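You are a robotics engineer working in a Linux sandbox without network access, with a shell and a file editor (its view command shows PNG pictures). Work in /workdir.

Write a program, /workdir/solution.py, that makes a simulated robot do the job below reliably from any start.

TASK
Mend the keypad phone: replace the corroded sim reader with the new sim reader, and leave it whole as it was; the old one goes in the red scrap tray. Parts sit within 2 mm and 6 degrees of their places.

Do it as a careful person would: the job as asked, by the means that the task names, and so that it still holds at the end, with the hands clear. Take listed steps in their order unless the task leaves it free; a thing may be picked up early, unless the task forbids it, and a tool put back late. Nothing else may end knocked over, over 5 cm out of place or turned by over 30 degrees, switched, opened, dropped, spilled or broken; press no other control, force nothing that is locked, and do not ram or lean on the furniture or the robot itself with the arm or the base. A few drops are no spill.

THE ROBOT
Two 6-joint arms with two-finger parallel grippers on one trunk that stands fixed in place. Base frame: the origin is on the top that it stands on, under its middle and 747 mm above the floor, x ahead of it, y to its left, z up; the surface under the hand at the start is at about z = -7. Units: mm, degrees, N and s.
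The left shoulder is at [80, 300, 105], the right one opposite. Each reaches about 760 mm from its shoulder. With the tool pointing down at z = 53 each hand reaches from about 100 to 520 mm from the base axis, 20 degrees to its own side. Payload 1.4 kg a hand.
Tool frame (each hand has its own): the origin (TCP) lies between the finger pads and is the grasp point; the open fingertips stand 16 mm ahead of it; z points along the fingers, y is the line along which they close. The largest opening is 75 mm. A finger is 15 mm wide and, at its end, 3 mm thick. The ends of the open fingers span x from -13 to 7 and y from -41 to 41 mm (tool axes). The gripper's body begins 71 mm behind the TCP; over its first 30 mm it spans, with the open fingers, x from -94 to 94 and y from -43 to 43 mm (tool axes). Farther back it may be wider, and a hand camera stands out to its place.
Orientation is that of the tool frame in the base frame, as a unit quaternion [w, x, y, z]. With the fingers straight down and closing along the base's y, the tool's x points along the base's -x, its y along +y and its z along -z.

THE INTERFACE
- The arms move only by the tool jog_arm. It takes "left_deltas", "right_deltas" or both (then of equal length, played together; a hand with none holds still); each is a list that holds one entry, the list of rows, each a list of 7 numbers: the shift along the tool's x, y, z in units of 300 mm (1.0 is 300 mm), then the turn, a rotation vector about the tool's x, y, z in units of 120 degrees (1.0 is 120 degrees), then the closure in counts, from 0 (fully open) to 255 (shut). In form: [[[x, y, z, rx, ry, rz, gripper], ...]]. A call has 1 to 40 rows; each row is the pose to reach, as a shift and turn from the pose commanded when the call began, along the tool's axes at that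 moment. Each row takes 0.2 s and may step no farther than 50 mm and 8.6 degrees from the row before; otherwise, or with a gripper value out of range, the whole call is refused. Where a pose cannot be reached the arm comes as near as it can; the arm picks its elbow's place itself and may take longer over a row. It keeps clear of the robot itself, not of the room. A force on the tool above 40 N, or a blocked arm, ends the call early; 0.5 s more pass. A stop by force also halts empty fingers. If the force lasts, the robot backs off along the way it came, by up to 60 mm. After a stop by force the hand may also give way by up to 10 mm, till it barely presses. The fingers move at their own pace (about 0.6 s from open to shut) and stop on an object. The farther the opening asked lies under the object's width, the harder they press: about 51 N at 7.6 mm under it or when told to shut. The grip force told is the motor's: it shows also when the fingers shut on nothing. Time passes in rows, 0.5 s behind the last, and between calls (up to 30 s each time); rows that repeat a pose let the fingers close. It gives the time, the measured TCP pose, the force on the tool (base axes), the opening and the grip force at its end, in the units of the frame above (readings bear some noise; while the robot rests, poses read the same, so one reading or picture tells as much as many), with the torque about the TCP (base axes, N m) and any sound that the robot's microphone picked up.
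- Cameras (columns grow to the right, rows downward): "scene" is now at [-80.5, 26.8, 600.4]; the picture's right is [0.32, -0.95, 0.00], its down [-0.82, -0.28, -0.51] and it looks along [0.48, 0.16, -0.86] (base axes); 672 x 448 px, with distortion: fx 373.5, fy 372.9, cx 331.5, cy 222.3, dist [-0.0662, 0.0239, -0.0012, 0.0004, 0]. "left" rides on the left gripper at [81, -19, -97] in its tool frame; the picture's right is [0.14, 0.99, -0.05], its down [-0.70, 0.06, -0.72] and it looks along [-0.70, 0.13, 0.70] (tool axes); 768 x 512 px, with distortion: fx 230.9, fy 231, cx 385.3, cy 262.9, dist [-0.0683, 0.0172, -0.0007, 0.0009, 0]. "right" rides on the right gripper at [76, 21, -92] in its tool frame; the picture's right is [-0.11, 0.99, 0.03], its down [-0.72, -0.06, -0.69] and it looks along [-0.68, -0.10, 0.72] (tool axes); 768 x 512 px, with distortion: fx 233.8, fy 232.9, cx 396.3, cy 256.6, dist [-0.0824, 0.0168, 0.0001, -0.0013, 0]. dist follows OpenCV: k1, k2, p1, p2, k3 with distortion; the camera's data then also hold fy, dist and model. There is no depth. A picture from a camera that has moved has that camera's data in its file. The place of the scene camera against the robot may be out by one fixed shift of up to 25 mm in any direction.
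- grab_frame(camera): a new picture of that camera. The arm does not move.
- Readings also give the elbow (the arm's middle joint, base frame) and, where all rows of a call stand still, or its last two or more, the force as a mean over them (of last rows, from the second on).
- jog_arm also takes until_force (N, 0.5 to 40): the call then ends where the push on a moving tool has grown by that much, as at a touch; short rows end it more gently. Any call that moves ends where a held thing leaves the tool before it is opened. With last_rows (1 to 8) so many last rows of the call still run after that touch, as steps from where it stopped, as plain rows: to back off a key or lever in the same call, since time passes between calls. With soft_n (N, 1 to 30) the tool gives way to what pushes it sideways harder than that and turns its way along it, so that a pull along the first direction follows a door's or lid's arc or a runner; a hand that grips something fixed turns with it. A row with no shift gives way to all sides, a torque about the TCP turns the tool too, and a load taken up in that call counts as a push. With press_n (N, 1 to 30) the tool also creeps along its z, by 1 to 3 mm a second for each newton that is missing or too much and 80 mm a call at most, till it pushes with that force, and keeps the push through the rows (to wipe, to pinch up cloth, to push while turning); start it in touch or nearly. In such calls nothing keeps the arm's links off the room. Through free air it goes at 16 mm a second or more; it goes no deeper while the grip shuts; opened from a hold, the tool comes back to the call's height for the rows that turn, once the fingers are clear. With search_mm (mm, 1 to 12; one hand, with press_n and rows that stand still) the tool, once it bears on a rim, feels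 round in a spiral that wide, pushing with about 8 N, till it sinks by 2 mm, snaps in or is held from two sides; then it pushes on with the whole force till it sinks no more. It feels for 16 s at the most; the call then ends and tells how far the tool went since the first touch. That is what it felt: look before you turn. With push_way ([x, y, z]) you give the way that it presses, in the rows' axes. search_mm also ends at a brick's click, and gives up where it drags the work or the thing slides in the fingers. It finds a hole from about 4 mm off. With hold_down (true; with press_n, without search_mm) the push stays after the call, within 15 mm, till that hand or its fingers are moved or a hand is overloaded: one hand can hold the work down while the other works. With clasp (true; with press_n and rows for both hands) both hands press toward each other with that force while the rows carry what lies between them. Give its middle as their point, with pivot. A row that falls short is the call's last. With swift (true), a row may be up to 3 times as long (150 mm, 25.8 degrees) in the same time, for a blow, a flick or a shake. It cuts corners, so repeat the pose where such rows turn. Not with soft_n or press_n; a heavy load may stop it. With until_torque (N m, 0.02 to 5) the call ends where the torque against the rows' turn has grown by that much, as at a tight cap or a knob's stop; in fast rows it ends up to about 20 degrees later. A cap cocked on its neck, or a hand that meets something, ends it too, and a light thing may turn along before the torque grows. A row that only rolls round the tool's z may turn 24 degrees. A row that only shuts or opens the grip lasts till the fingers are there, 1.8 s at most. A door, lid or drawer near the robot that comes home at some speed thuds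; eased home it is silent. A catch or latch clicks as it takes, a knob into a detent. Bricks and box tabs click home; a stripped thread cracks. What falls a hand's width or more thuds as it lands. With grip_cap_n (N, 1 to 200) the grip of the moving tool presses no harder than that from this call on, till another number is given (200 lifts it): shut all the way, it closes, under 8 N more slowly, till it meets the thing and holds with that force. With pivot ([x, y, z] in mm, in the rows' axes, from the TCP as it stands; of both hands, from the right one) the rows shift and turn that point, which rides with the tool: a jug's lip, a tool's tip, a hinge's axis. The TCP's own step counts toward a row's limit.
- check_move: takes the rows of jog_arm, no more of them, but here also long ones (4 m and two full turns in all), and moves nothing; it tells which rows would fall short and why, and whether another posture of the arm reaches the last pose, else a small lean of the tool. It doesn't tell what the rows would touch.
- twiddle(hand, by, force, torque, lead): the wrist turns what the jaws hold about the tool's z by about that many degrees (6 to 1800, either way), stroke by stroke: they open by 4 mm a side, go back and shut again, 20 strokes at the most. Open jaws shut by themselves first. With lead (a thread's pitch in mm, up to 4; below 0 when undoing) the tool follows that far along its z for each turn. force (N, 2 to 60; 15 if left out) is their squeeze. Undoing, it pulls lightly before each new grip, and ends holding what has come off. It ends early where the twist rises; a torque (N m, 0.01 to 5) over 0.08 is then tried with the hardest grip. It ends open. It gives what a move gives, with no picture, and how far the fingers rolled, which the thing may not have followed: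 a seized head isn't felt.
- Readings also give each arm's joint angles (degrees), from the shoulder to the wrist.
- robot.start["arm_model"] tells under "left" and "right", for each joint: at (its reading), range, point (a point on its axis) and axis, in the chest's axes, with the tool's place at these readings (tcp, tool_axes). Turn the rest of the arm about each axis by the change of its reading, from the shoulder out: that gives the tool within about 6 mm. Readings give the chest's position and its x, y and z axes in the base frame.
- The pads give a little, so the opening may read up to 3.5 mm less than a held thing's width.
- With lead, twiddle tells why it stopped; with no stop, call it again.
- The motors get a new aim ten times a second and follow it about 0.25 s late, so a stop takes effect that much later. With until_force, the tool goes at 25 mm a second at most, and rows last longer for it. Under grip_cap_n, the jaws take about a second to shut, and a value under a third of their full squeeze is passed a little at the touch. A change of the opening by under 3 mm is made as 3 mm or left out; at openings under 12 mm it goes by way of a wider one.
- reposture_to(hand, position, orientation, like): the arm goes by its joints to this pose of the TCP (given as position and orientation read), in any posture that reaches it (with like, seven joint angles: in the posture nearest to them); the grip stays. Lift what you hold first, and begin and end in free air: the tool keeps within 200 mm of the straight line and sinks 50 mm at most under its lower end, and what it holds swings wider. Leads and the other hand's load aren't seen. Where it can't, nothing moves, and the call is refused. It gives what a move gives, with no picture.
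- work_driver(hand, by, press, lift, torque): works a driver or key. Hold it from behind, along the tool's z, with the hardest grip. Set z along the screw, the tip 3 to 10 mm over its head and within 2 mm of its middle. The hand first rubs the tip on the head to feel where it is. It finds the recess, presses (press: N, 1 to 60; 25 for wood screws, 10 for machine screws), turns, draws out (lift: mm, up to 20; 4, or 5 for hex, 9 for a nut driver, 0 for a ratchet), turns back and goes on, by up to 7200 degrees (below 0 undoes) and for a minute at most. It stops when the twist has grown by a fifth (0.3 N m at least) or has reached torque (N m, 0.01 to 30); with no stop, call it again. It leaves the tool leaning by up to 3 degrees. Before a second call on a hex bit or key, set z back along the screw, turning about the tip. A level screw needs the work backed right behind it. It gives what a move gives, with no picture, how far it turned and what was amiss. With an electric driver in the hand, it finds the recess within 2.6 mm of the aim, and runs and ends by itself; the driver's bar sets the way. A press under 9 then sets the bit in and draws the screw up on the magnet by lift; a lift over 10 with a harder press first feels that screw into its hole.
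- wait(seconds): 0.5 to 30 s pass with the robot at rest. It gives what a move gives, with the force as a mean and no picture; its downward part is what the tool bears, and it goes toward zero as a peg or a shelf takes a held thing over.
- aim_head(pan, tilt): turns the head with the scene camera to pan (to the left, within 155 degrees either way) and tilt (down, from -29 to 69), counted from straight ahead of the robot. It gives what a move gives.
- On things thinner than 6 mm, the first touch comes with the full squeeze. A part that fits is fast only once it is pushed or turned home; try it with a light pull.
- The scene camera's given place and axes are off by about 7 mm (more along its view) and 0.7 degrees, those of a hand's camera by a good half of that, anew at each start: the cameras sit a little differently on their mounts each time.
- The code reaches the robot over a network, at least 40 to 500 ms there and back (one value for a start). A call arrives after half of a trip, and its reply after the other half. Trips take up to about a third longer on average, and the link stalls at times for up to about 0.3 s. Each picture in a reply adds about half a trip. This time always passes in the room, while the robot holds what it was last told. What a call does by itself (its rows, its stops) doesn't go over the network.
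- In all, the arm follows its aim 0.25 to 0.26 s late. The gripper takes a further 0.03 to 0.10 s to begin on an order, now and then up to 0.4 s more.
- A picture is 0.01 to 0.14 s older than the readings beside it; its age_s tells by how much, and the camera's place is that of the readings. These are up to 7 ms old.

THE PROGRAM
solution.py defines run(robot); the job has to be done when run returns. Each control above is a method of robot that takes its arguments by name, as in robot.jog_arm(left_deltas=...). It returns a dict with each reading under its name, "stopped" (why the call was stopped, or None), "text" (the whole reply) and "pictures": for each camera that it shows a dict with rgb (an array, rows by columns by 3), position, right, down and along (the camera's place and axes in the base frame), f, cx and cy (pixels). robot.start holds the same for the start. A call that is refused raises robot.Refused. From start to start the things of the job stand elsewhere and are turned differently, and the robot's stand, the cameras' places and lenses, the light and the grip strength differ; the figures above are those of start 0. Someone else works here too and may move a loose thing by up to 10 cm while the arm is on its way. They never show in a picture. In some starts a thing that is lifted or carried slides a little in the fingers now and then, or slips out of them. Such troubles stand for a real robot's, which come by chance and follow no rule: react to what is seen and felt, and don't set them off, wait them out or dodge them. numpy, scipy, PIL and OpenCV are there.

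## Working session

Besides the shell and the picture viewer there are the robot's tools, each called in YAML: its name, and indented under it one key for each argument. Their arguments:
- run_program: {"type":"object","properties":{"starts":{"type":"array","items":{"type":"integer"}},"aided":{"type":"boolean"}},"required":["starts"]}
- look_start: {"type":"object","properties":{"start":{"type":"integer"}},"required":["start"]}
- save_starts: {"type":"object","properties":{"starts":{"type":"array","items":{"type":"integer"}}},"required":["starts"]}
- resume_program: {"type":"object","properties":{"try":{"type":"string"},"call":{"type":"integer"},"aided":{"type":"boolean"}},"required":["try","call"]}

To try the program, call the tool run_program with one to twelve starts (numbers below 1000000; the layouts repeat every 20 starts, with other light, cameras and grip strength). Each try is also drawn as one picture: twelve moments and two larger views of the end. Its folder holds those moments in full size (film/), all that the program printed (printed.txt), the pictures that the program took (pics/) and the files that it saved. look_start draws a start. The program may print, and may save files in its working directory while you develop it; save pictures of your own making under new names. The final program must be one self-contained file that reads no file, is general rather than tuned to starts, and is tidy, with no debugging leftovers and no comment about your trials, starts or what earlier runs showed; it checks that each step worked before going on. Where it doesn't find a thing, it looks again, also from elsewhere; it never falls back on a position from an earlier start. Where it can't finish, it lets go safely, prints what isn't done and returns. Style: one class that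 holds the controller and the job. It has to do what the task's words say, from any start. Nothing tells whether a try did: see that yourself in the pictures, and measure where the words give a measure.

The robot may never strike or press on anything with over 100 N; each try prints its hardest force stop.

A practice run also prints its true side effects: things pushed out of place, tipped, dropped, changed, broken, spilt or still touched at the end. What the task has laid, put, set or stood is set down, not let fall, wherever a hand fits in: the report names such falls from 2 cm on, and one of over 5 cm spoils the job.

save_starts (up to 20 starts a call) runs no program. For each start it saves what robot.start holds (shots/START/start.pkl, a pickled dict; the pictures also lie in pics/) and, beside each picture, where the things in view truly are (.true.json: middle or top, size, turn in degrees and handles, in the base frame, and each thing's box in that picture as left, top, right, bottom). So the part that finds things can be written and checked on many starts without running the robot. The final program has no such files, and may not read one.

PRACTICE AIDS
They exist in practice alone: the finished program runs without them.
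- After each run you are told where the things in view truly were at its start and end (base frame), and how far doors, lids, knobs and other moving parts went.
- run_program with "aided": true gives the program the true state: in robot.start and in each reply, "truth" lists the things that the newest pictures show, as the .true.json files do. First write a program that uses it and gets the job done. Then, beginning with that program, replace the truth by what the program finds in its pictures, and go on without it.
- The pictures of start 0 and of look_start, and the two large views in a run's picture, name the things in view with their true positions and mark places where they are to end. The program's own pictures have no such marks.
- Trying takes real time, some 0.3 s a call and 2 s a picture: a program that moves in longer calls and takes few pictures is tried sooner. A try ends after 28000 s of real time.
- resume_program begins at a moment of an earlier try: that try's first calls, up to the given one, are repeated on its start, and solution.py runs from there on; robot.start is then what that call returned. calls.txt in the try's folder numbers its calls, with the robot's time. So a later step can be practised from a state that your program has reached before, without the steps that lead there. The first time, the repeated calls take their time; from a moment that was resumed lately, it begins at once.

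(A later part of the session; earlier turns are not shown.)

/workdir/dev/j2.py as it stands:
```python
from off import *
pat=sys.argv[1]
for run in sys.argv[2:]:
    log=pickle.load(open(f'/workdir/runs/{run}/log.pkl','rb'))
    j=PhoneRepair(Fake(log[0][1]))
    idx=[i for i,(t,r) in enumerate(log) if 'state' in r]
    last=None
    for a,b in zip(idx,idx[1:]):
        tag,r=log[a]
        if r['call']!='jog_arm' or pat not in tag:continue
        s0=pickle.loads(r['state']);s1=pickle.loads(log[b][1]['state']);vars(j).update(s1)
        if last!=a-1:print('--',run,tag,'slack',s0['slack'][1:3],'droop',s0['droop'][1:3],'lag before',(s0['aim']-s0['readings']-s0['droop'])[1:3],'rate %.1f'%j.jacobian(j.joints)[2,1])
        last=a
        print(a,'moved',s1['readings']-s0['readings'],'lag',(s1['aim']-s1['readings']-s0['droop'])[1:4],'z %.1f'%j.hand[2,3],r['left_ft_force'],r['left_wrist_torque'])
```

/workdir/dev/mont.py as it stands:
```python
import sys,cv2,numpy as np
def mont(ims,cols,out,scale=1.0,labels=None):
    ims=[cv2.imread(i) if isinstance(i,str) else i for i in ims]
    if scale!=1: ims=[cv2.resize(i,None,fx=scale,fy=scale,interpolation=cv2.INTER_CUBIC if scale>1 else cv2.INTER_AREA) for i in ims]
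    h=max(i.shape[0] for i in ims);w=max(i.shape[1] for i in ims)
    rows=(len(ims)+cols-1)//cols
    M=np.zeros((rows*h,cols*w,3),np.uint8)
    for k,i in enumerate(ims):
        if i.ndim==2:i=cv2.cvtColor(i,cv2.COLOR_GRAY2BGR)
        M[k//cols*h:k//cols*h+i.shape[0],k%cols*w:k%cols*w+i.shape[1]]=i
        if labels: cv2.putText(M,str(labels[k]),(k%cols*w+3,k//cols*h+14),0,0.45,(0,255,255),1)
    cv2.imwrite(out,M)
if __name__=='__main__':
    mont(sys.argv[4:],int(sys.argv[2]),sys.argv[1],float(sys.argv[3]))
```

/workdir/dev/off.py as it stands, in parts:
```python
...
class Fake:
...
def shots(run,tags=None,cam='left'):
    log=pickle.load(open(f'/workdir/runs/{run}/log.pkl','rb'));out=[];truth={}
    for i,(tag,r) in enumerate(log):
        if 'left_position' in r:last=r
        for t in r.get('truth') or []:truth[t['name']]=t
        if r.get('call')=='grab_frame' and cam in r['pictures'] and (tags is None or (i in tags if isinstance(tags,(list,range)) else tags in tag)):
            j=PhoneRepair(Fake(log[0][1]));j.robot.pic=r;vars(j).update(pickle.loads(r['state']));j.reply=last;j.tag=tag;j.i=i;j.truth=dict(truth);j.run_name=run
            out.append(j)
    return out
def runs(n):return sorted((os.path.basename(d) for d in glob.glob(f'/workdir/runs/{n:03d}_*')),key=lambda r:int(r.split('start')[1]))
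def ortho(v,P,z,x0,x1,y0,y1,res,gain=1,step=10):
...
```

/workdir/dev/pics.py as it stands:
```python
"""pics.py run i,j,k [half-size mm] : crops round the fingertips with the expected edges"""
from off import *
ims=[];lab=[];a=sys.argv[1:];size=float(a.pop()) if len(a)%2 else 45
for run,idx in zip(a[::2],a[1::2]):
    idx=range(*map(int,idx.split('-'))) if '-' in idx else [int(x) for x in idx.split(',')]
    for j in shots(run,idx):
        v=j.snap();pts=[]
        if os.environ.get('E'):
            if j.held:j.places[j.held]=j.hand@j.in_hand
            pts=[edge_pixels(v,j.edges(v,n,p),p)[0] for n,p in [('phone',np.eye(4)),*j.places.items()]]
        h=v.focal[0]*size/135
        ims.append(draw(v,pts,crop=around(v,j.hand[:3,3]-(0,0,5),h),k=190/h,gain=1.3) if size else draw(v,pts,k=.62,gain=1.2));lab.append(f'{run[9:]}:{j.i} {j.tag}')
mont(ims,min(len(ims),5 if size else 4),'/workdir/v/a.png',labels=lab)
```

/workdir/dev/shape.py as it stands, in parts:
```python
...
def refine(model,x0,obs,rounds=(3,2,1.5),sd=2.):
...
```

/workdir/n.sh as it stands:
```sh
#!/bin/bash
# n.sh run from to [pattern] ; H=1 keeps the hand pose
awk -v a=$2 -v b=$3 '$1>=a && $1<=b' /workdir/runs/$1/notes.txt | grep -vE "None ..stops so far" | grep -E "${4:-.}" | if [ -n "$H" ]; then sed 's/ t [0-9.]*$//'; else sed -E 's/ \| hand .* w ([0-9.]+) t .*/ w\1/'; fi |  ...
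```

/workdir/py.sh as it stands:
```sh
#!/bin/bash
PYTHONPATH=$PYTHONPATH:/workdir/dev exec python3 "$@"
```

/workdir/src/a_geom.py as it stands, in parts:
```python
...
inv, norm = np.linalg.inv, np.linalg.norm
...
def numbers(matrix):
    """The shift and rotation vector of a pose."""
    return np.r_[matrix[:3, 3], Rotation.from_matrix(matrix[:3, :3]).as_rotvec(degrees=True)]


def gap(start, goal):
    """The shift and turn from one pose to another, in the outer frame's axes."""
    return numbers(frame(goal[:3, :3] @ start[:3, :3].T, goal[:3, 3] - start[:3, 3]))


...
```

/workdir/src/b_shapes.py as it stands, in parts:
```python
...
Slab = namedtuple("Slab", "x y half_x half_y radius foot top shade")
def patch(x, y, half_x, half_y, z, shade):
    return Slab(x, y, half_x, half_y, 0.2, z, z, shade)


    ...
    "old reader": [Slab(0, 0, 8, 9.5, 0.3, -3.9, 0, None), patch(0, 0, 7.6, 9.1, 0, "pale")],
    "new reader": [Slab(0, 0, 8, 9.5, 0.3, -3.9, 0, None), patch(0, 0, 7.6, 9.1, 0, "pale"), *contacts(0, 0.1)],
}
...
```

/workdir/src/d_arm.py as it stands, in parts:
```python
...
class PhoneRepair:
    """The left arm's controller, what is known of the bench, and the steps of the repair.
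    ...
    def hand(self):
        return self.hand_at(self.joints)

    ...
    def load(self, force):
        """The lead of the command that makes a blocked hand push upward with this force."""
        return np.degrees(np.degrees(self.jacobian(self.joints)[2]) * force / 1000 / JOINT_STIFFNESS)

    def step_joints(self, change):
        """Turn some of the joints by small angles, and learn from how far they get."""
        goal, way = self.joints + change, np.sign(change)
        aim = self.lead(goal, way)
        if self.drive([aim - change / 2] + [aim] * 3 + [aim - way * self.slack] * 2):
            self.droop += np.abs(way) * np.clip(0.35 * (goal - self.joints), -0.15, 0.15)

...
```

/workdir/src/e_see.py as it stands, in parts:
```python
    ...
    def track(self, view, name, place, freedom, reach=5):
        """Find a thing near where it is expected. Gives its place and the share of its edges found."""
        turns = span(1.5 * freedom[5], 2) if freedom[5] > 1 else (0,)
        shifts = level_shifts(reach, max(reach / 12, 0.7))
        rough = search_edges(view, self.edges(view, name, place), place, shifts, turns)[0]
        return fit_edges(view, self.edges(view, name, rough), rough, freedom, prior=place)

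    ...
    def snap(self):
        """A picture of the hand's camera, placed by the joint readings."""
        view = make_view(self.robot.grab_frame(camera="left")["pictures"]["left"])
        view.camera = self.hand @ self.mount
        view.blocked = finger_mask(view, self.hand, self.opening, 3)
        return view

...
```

```bash
cd /workdir && H=1 ./n.sh 010_start6 118 204 | cut -c1-200; ./py.sh dev/j2.py pull 010_start6 010_start3 | cut -c1-200; ./py.sh dev/pics.py 010_start6 108-206 25
```

```text
118 phone 0.93 [0.53 -0.27 0.71 -0.02 -0.12 0.01] | hand [-12.60 -0.69 30.82 0.11 0.33 0.19] F [-2.4, 0.5, 4.6] w 4.00
118 top old reader 0.60 [0.41 -0.74 0.60 0.17 0.47 0.02] | hand [-12.60 -0.69 30.82 0.11 0.33 0.19] F [-2.4, 0.5, 4.6] w 4.00
126 phone 0.94 [0.16 0.04 -0.88 -0.02 0.02 0.03] | hand [-12.69 0.23 28.55 -0.02 -0.06 0.16] F [-0.3, -0.4, 0.9] w 30.20
129 phone 0.95 [-0.46 0.26 0.20 0.04 0.08 0.01] | hand [-13.20 0.46 29.43 -0.06 -0.12 0.17] F [-0.5, 0.0, -0.1] w 30.20
129 servo [-0.19 0.42 0.11 -0.06 -0.12 -0.00] | hand [-13.20 0.46 29.43 -0.06 -0.12 0.17] F [-0.5, 0.0, -0.1] w 30.20
130 grip old reader 18.36 1.50 | hand [-13.22 0.42 29.44 -0.09 -0.10 0.18] F [-0.3, -1.0, -0.2] w 17.70
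131 held 0.77 [-0.90 -0.38 1.41 -0.07 -3.89 0.09] | hand [-13.22 0.42 29.44 -0.09 -0.10 0.18] F [-0.3, -1.0, -0.2] w 17.70
131 phone 0.94 [-0.05 -0.31 0.03 -0.05 -0.01 -0.00] | hand [-13.27 0.10 29.47 -0.13 -0.12 0.18] F [-0.3, -1.0, -0.2] w 17.70
133 ! pick/pull stopped in row 2 (left hand): the held thing left the tool; the commanded pose is now the measured one ['stopped in row 2 (left hand): the held thing left the tool; the commanded pose 
133 TROUBLE old reader the old reader slipped out of the fingers | hand [-12.16 -0.75 32.37 -0.35 -0.32 0.20] F [-0.2, -0.3, 0.2] w 0.00
142 phone 0.96 [0.19 -0.58 -0.38 0.01 -0.07 -0.17] | hand [-14.27 0.27 44.68 -0.05 0.17 0.24] F [0.8, -0.2, -0.7] w 32.00
142 see old reader 0.69 0.69 [-13.77 -0.20 30.86 -0.34 -3.60 0.31] [0.40 0.08 -0.02 -0.14 0.40 0.02] | hand [-14.27 0.27 44.68 -0.05 0.17 0.24] F [0.8, -0.2, -0.7] w 32.00
153 phone 0.95 [-0.16 0.47 1.14 0.01 -0.05 0.07] | hand [-14.72 0.66 30.88 0.28 0.56 0.41] F [-3.3, 0.8, 3.9] w 3.90
153 top old reader 0.08 [-0.94 0.86 0.08 0.64 4.16 0.09] | hand [-14.72 0.66 30.88 0.28 0.56 0.41] F [-3.3, 0.8, 3.9] w 3.90
159 phone 0.95 [0.42 0.09 -1.00 0.08 0.03 0.07] | hand [-13.26 -0.20 28.48 0.36 0.76 0.67] F [0.1, -0.9, -0.2] w 29.90
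163 phone 0.95 [-0.51 0.10 0.22 -0.03 0.04 -0.10] | hand [-13.93 -0.52 29.66 0.19 0.56 0.08] F [1.2, -0.6, -0.4] w 29.90
163 servo [-0.16 -0.33 0.22 0.19 0.56 -0.24] | hand [-13.93 -0.52 29.66 0.19 0.56 0.08] F [1.2, -0.6, -0.4] w 29.90
164 grip old reader 18.36 1.50 | hand [-13.98 -0.07 29.66 0.32 0.55 0.08] F [2.0, -1.5, 0.7] w 17.60
165 held 0.85 [-0.27 -0.12 1.41 -0.89 -5.55 0.41] | hand [-13.98 -0.07 29.66 0.32 0.55 0.08] F [2.0, -1.5, 0.7] w 17.60
165 phone 0.95 [-0.05 0.13 0.04 0.03 -0.01 -0.04] | hand [-14.03 0.05 29.70 0.35 0.55 0.04] F [2.0, -1.5, 0.7] w 17.60
166 ! pick/pull stopped in row 2 (left hand): the held thing left the tool; the commanded pose is now the measured one ['stopped in row 2 (left hand): the held thing left the tool; the commanded pose 
166 TROUBLE old reader the old reader slipped out of the fingers | hand [-8.13 -4.35 36.31 -0.88 -0.97 0.03] F [-0.1, -0.6, 0.0] w 0.50
175 phone 0.95 [0.35 -0.54 -0.34 -0.17 -0.00 0.08] | hand [-15.15 -0.13 43.32 -0.95 -4.63 0.38] F [1.0, -0.3, 0.1] w 32.10
175 see old reader 0.63 0.63 [-14.45 0.35 31.03 -0.46 -4.66 -0.16] [-0.16 0.42 -0.07 0.10 0.34 -0.59] | hand [-15.15 -0.13 43.32 -0.95 -4.63 0.38] F [1.0, -0.3, 0.1] w 32.10
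186 phone 0.92 [0.10 0.59 0.93 0.11 0.00 0.11] | hand [-14.90 1.38 30.93 0.65 0.89 -0.49] F [-3.3, 1.0, 4.7] w 3.40
186 top old reader -0.06 [-0.46 1.03 -0.06 1.09 5.56 -0.36] | hand [-14.90 1.38 30.93 0.65 0.89 -0.49] F [-3.3, 1.0, 4.7] w 3.40
193 phone 0.95 [-0.01 -0.11 -0.90 -0.05 -0.00 -0.05] | hand [-14.39 0.39 28.31 -0.00 -0.11 -0.23] F [0.5, -0.9, -0.3] w 30.40
196 phone 0.95 [0.04 -0.10 0.11 -0.02 -0.03 0.07] | hand [-14.99 0.54 29.49 -0.06 -0.21 -0.08] F [-0.9, 0.8, -0.7] w 30.40
196 servo [-0.54 0.19 0.02 -0.06 -0.21 0.06] | hand [-14.99 0.54 29.49 -0.06 -0.21 -0.08] F [-0.9, 0.8, -0.7] w 30.40
197 grip old reader 18.36 1.50 | hand [-15.08 0.33 29.50 -0.13 -0.18 -0.08] F [-1.5, 0.7, -0.3] w 17.70
198 held 0.71 [1.01 0.02 1.59 -0.49 -4.55 0.12] | hand [-15.08 0.33 29.50 -0.13 -0.18 -0.08] F [-1.5, 0.7, -0.3] w 17.70
198 phone 0.95 [0.13 0.02 0.03 0.02 -0.01 0.04] | hand [-14.95 0.34 29.53 -0.11 -0.19 -0.05] F [-1.5, 0.7, -0.3] w 17.70
202 pulled 15 | hand [-8.34 -5.45 36.87 -1.66 -1.72 -0.06] F [0.5, -0.2, -1.8] w 17.70
204 held 0.97 [0.99 0.02 1.70 -0.67 -5.15 0.16] | hand [-7.81 -5.69 48.25 -1.69 -1.79 -0.06] F [0.3, 1.9, -2.0] w 17.70
204 phone 0.95 [-0.59 -0.09 0.00 0.11 0.15 -0.13] | hand [-8.40 -5.77 48.25 -1.59 -1.64 -0.18] F [0.3, 1.9, -2.0] w 17.70
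-- 010_start6 pick/pull slack [0.71 0.74] droop [0.01 0.  ] lag before [ 0.02 -0.02] rate -2.7
46 moved [-0.11 -0.04 -0.05  0.06 -0.09  0.  ] lag [-0.63 -0.8   0.29] z 29.9 [-0.2, -0.4, -2.1] [0.13, 0.01, 0.01]
47 moved [ 0.09 -0.03 -0.02  0.03  0.01 -0.  ] lag [-0.94 -1.2   0.43] z 30.1 [0.1, -0.2, -4.1] [0.13, 0.06, 0.0]
48 moved [ 0.02  0.08 -0.05  0.08 -0.02  0.01] lag [-1.36 -1.59  0.52] z 30.2 [-2.4, 0.6, -7.1] [0.02, -0.01, 0.02]
49 moved [-0.17 -0.07  0.    0.06 -0.02 -0.02] lag [-1.64 -2.02  0.63] z 30.3 [-2.3, 0.3, -8.9] [0.07, -0.07, 0.02]
50 moved [-0.02 -1.14 -1.36  1.5  -0.48 -0.08] lag [-0.83 -1.08 -0.69] z 39.3 [-1.4, 0.2, -3.6] [0.01, -0.03, 0.03]
-- 010_start6 pick/pull slack [0.71 0.74] droop [-0.05  0.14] lag before [ 0.01 -0.02] rate -2.6
87 moved [ 0.   -0.01  0.01  0.03 -0.1  -0.  ] lag [-0.62 -0.86  0.32] z 32.6 [0.0, 1.3, -1.1] [0.07, -0.01, -0.03]
88 moved [ 0.   -0.01 -0.04  0.07 -0.    0.  ] lag [-0.93 -1.25  0.42] z 32.7 [1.4, 0.5, -5.7] [0.0, 0.0, -0.01]
89 moved [ 0.01 -0.01 -0.01  0.01 -0.01  0.  ] lag [-1.23 -1.67  0.58] z 32.7 [-0.2, 0.5, -6.2] [0.01, 0.05, -0.02]
90 moved [ 0.03 -0.54 -0.76  0.63 -0.12  0.01] lag [-1.01 -1.33  0.13] z 37.1 [0.3, 1.8, -4.4] [0.02, -0.08, 0.0]
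91 moved [-0.12 -0.77 -0.87  0.04 -0.68 -0.01] lag [-0.59 -0.95  0.19] z 42.6 [0.0, 0.3, -4.8] [0.03, -0.05, -0.01]
-- 010_start6 pick/pull slack [0.71 0.74] droop [-0.06  0.15] lag before [0.   0.01] rate -2.6
132 moved [-0.02 -0.01 -0.05  0.06 -0.08 -0.  ] lag [-0.62 -0.81  0.26] z 29.6 [0.3, 0.0, -2.6] [0.0, -0.03, -0.01]
133 moved [ 0.13 -0.22 -0.55  0.48 -0.03 -0.  ] lag [ 0. -0. -0.] z 32.4 [-0.2, -0.3, 0.2] [-0.02, 0.0, -0.03]
-- 010_start6 pick/pull slack [0.73 1.01] droop [0.06 0.  ] lag before [-0.01  0.02] rate -2.7
166 moved [-0.09 -0.91 -1.18  0.13 -0.51  0.1 ] lag [-0.  0. -0.] z 36.3 [-0.1, -0.6, 0.0] [0.04, -0.01, 0.01]
-- 010_start6 pick/pull slack [0.73 0.94] droop [-0.07 -0.01] lag before [-0. -0.] rate -2.5
199 moved [ 0.12 -0.1  -0.01 -0.01 -0.03  0.01] lag [-0.52 -0.85  0.34] z 29.6 [0.5, -0.5, -2.4] [0.04, -0.01, -0.02]
200 moved [-0.06 -0.12 -0.21  0.03 -0.24 -0.02] lag [-0.72 -1.08  0.47] z 30.5 [0.4, 0.0, -2.5] [0.07, -0.03, 0.02]
201 moved [-0.05 -0.1  -0.69  0.01 -0.25  0.01] lag [-0.94 -0.83  0.61] z 33.3 [0.1, -0.2, -3.0] [0.0, -0.09, -0.01]
202 moved [ 0.09 -0.55 -0.54  0.24 -0.2  -0.  ] lag [-0.74 -0.78  0.45] z 36.9 [0.5, -0.2, -1.8] [0.0, -0.12, 0.0]
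-- 010_start3 pick/pull slack [0.79 0.92] droop [0.06 0.  ] lag before [-0.03  0.03] rate -5.6
52 moved [ 0.04 -0.13  0.03  0.05 -0.02 -0.  ] lag [-1.26 -0.95  0.21] z 35.2 [-1.0, 2.8, -4.1] [0.0, 0.09, -0.01]
53 moved [-0.16  0.04 -0.08  0.09 -0.12  0.  ] lag [-1.99 -1.33  0.24] z 35.3 [-3.7, 3.1, -6.3] [-0.02, -0.05, 0.05]
54 moved [-0.04 -0.01 -0.01 -0.   -0.08 -0.  ] lag [-2.67 -1.77  0.37] z 35.4 [-1.6, 2.3, -7.8] [0.01, 0.08, 0.04]
55 moved [ 0.07 -0.1   0.    0.    0.02 -0.  ] lag [-3.26 -2.24  0.5 ] z 35.8 [-0.7, 1.4, -9.9] [-0.02, 0.12, 0.06]
56 moved [-0.05 -0.02 -0.02 -0.   -0.03  0.01] lag [-3.94 -2.69  0.62] z 36.0 [-0.6, 0.4, -11.0] [0.0, 0.09, 0.02]
57 moved [-0.11 -0.01 -0.03  0.08 -0.1   0.  ] lag [-4.62 -3.12  0.66] z 36.3 [-0.8, 1.0, -14.4] [0.02, 0.11, 0.05]
58 moved [ 0.07 -3.86 -3.32  1.05 -1.38 -0.2 ] lag [-1.45 -0.26 -0.26] z 73.2 [-0.2, 0.3, -0.9] [0.07, -0.06, 0.02]
-- 010_start3 pick/pull slack [0.79 0.92] droop [0.06 0.  ] lag before [-0.02  0.03] rate -5.5
99 moved [ 0.02 -0.04 -0.07  0.08 -0.1   0.  ] lag [-1.31 -0.84  0.17] z 35.8 [-0.9, 1.2, -3.3] [0.01, 0.02, 0.0]
100 moved [-0.11 -0.01 -0.01 -0.   -0.1  -0.  ] lag [-1.97 -1.29  0.3 ] z 35.9 [-1.6, 2.1, -5.4] [-0.06, -0.03, 0.02]
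101 moved [ 0.12 -1.27 -1.18  0.29 -0.51  0.  ] lag [-0.  0.  0.] z 47.7 [-0.5, -0.2, -0.8] [0.0, 0.0, 0.01]
-- 010_start3 pick/pull slack [1.15 0.93] droop [-0.27  0.  ] lag before [ 0.   -0.03] rate -5.5
133 moved [-0.1  -0.06  0.    0.07 -0.14 -0.01] lag [-1.3  -0.91  0.2 ] z 33.9 [0.9, 1.4, -4.7] [0.01, -0.01, 0.0]
134 moved [-0.06 -0.01 -0.05  0.06 -0.03  0.01] lag [-1.96 -1.32  0.27] z 34.0 [0.6, -0.8, -7.1] [0.02, -0.01, -0.01]
135 moved [-0.14 -0.02 -0.05  0.07 -0.08 -0.11] lag [-2.61 -1.72  0.34] z 34.3 [0.4, 1.7, -9.5] [-0.06, -0.09, 0.06]
136 moved [ 0.05 -0.08  0.01 -0.   -0.02  0.1 ] lag [-3.21 -2.19  0.49] z 34.7 [1.5, -1.4, -11.8] [-0.03, 0.1, 0.01]
137 moved [ 0.11 -2.98 -1.82  0.17 -1.4   0.  ] lag [-0.91 -0.83  0.44] z 59.4 [1.0, -1.6, -2.7] [0.03, -0.04, -0.03]
-- 010_start3 pick/pull slack [1.15 0.93] droop [-0.07  0.02] lag before [-0.02  0.02] rate -5.5
177 moved [-0.07 -0.56 -0.03  0.04 -0.21 -0.  ] lag [-0.79 -0.88  0.22] z 33.0 [0.8, -1.1, -3.0] [0.02, -0.02, 0.05]
178 moved [ 0.03 -0.63 -0.56  0.07 -0.42  0.01] lag [-0.84 -0.79  0.26] z 38.9 [0.5, -0.8, -3.3] [0.01, -0.08, 0.0]
```

View /workdir/v/a.png

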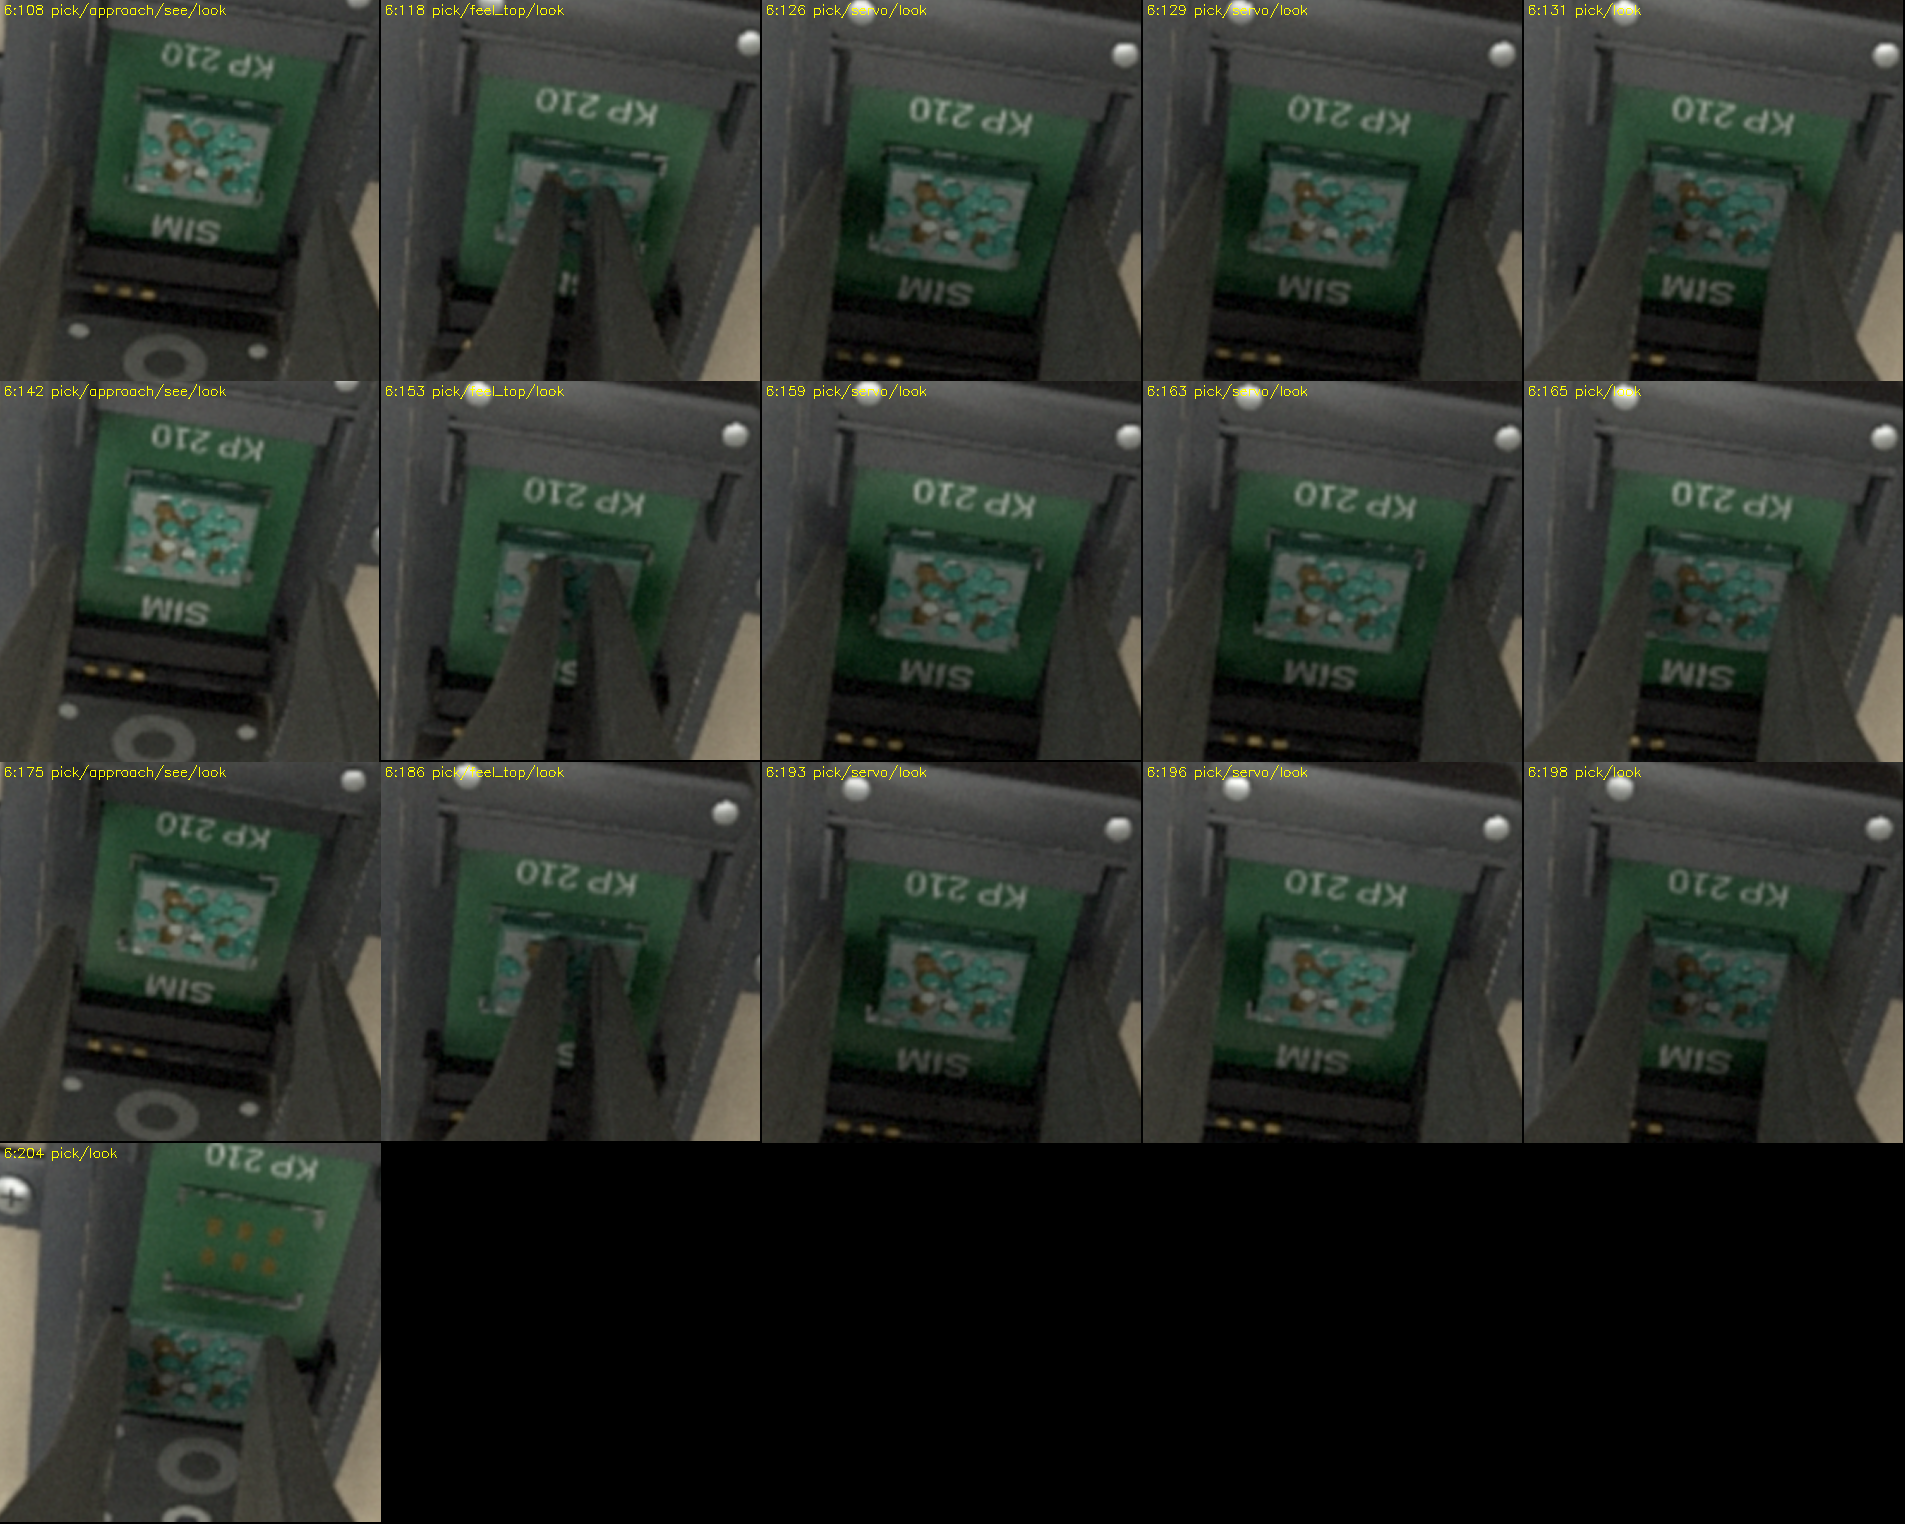

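```bash
cd /workdir && cat dev/plot.py; cat > dev/j3.py <<'EOF'
from off import *
D={}
for run in runs(int(sys.argv[1])):
    log=pickle.load(open(f'/workdir/runs/{run}/log.pkl','rb'))
    j=PhoneRepair(Fake(log[0][1]))
    idx=[i for i,(t,r) in enumerate(log) if 'state' in r];R=[]
    for a,b in zip(idx,idx[1:]):
        tag,r=log[a]
        if r['call']!='jog_arm' or not (tag.endswith('step_joints') or tag.endswith('glide')) or r['stopped']:continue
        s0=pickle.loads(r['state']);s1=pickle.loads(log[b][1]['state']);vars(j).update(s1)
        ch=s1['aim']-s0['droop']-s0['readings']
        R.append(np.r_[a,tag.endswith('glide'),ch,s1['readings']-s0['readings'],s1['aim']-s1['readings'],s0['slack'],j.hand[:3,3],s0['droop']])
    D[run]=np.array(R)
pickle.dump(D,open('/tmp/j3.pkl','wb'))
ims=[]
for run,R in list(D.items())[:4]:
    for k in (0,1,2):
        im=np.full((260,620,3),255,np.uint8)
        for y in np.arange(-2,2.1,.5):cv2.line(im,(0,int(130-60*y)),(620,int(130-60*y)),(200,200,200) if y%1 else (120,120,120))
        for r in R:
            ch,mv,lag,sl=r[2+k],r[8+k],r[14+k],r[20+k]
            if abs(ch)<.03:continue
            y=lag+np.sign(ch)*sl
            cv2.circle(im,(int(r[0]),int(130-60*y)),2,(0,160,0) if r[1] else (0,0,255) if abs(mv)<.13 else (255,0,0),-1)
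            im[int(np.clip(130-60*r[29+k],0,259)),int(r[0])]=0
        cv2.putText(im,f'{run} J{k+1}',(5,12),0,.45,(0,0,0));ims.append(im)
mont(ims,3,'/workdir/v/a.png')
EOF
./py.sh dev/j3.py 10
```

```text
import numpy as np,cv2
COL=[(255,0,0),(0,140,0),(0,0,255),(200,0,200),(0,160,200),(120,120,0),(0,0,0)]
def plot(series,title='',w=500,h=280,dots=True,lines=True):
    im=np.full((h,w,3),255,np.uint8)
    S=[(np.arange(len(s)),np.array(s,float)) if not isinstance(s,tuple) else (np.array(s[0],float),np.array(s[1],float)) for s in series]
    x0=min(np.nanmin(x) for x,y in S);x1=max(np.nanmax(x) for x,y in S)+1e-9;y0=min(np.nanmin(y) for x,y in S);y1=max(np.nanmax(y) for x,y in S)+1e-9
    for k in range(5):
        yy=int(h-20-(h-40)*k/4);cv2.line(im,(50,yy),(w-10,yy),(220,220,220));cv2.putText(im,'%.4g'%(y0+(y1-y0)*k/4),(0,yy+4),0,.35,(0,0,0))
        xx=int(50+(w-60)*k/4);cv2.putText(im,'%.4g'%(x0+(x1-x0)*k/4),(xx-20,h-5),0,.35,(0,0,0))
    for k,(x,y) in enumerate(S):
        P=np.c_[50+(x-x0)/(x1-x0)*(w-60),h-20-(y-y0)/(y1-y0)*(h-40)];P=P[np.isfinite(P).all(1)].astype(np.int32)
        if lines:cv2.polylines(im,[P],False,COL[k%7],1,cv2.LINE_AA)
        if dots:
            for p in P:cv2.circle(im,tuple(int(v) for v in p),2,COL[k%7],-1)
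    cv2.putText(im,title,(60,13),0,.45,(0,0,0));return im
```

View /workdir/v/a.png

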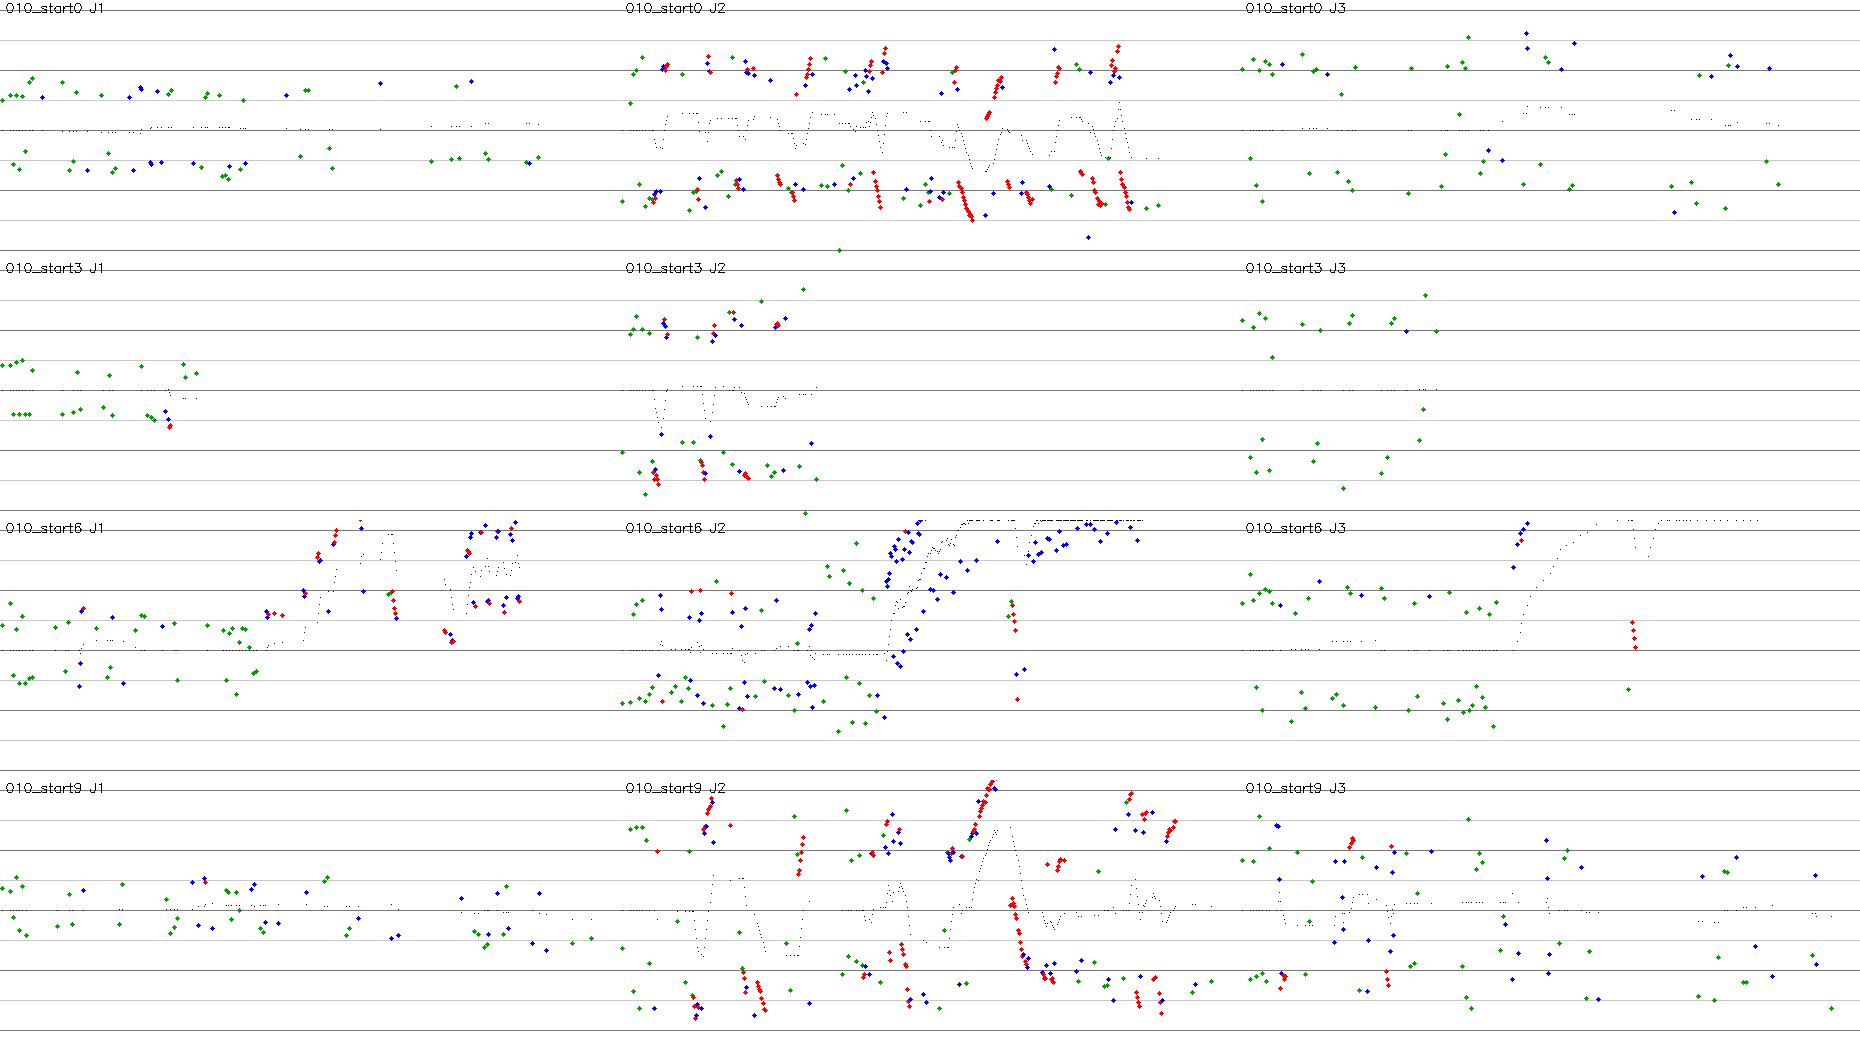

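```bash
cd /workdir && cp -r src dev/src10
cat > dev/t1.py <<'EOF'
from shape import *
obs=[]
for run,sc in (('010_start0',.979),('010_start9',.96)):
    for j in shots(run):
        if 'new reader' in j.places and j.held is None and j.tag.endswith('see/look') and norm(gap(j.hand,j.places['new reader'])[:3])<30 and 'battery' in j.places and norm(j.places['battery'][:2,3])>50:
            v=j.snap();p,sh=j.track(v,'new reader',j.places['new reader'],(5,5,5,5,5,5),9);print(run,j.i,j.tag,sh,numbers(p));obs.append((j,v,'new reader',p))
def model(x):
    return {'new reader':[Slab(0,0,7.7,9.2,.3,-3.9,0,None),patch(0,0,x.hx,9.1,0,'pale')]+[patch(x.cx+a*x.a,x.cy+b*x.b,x.px,x.py,.1,'gold') for a in (-1,1) for b in (-1,0,1)]}
x0=dict(hx=7.6,a=2.9,b=4.6,px=1.5,py=1.,cx=0,cy=0)
for o in obs:
    x,P=refine(model,x0,[o]);print(numbers(P[0]))
x,P=refine(model,x0,obs)
mont([ortho(o[1],p,0,-14,14,-14,14,14,step=5) for o,p in zip(obs,P)],4,'/workdir/v/a.png')
EOF
./py.sh dev/t1.py
```

```text
010_start0 226 pick/approach/see/look 0.9076923076923077 [-31.84 133.97  13.81   0.79  -1.37  18.29]
010_start0 284 fit/see/look 0.9487179487179487 [-18.75   0.48  23.2    1.95   4.82   2.37]
010_start0 302 fit/see/look 0.9461538461538461 [-17.45  -0.02  28.21  -0.43   7.85   2.03]
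010_start9 240 pick/approach/see/look 0.9384615384615385 [-98.38 158.85  15.94   0.34   0.18  14.87]
010_start9 304 fit/see/look 0.9461538461538461 [-15.84   1.73  27.04   1.28   5.96   3.57]
010_start9 321 fit/see/look 0.8923076923076924 [-13.04   0.17  27.56  -0.77   4.97   3.03]
hx=8.12±1.04 a=3.29±0.43 b=4.40±0.07 px=1.98±0.27 py=1.17±0.05 cx=-0.17±0.15 cy=-0.10±0.10
new reader1:0.91/0.19 new reader2:1.00/0.10 new reader3:1.00/0.10 new reader4:1.00/0.08 new reader5:1.00/0.13 new reader6:1.00/0.08 new reader7:1.00/0.15
[-31.3  134.27  13.01   0.51   4.37  19.11]
hx=7.93±1.03 a=3.20±0.42 b=4.38±0.08 px=1.95±0.27 py=1.20±0.05 cx=-0.01±0.13 cy=-0.07±0.10
new reader1:1.00/0.12 new reader2:1.00/0.10 new reader3:1.00/0.12 new reader4:1.00/0.10 new reader5:1.00/0.07 new reader6:1.00/0.10 new reader7:1.00/0.17
[-19.67  -0.04  25.56   1.29  11.31   2.15]
hx=6.67±0.77 a=2.60±0.31 b=4.27±0.07 px=1.65±0.20 py=1.11±0.05 cx=0.07±0.12 cy=0.12±0.10
new reader1:0.99/0.20 new reader2:1.00/0.08 new reader3:1.00/0.15 new reader4:1.00/0.12 new reader5:1.00/0.14 new reader6:1.00/0.16 new reader7:1.00/0.07
[-18.8   -0.49  30.35  -3.51  -0.58  -0.04]
hx=7.84±0.67 a=3.15±0.28 b=4.39±0.05 px=2.00±0.18 py=1.19±0.04 cx=-0.02±0.10 cy=-0.02±0.07
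new reader1:1.00/0.11 new reader2:1.00/0.07 new reader3:1.00/0.10 new reader4:1.00/0.08 new reader5:1.00/0.09 new reader6:1.00/0.07 new reader7:1.00/0.07
[-96.37 160.13  12.23   0.68   2.72  15.36]
hx=7.48±0.65 a=2.97±0.26 b=4.38±0.05 px=1.90±0.17 py=1.18±0.04 cx=-0.06±0.10 cy=-0.07±0.07
new reader1:1.00/0.13 new reader2:1.00/0.07 new reader3:1.00/0.08 new reader4:1.00/0.04 new reader5:1.00/0.08 new reader6:1.00/0.10 new reader7:1.00/0.07
[-15.34   2.03  25.95   0.17   4.5    2.98]
hx=7.16±0.74 a=2.84±0.30 b=4.37±0.06 px=1.81±0.20 py=1.19±0.04 cx=-0.09±0.11 cy=-0.04±0.07
new reader1:0.93/0.16 new reader2:1.00/0.09 new reader3:1.00/0.11 new reader4:1.00/0.08 new reader5:1.00/0.09 new reader6:1.00/0.11 new reader7:1.00/0.06
[-11.66   0.61  25.33  -1.99   0.83   2.16]
hx=7.66±0.36 a=3.06±0.15 b=4.37±0.03 px=1.92±0.10 py=1.18±0.02 cx=-0.05±0.05 cy=-0.04±0.03
new reader1:0.96/0.18 new reader2:1.00/0.09 new reader3:1.00/0.14 new reader4:1.00/0.12 new reader5:1.00/0.12 new reader6:1.00/0.12 new reader7:1.00/0.13
```

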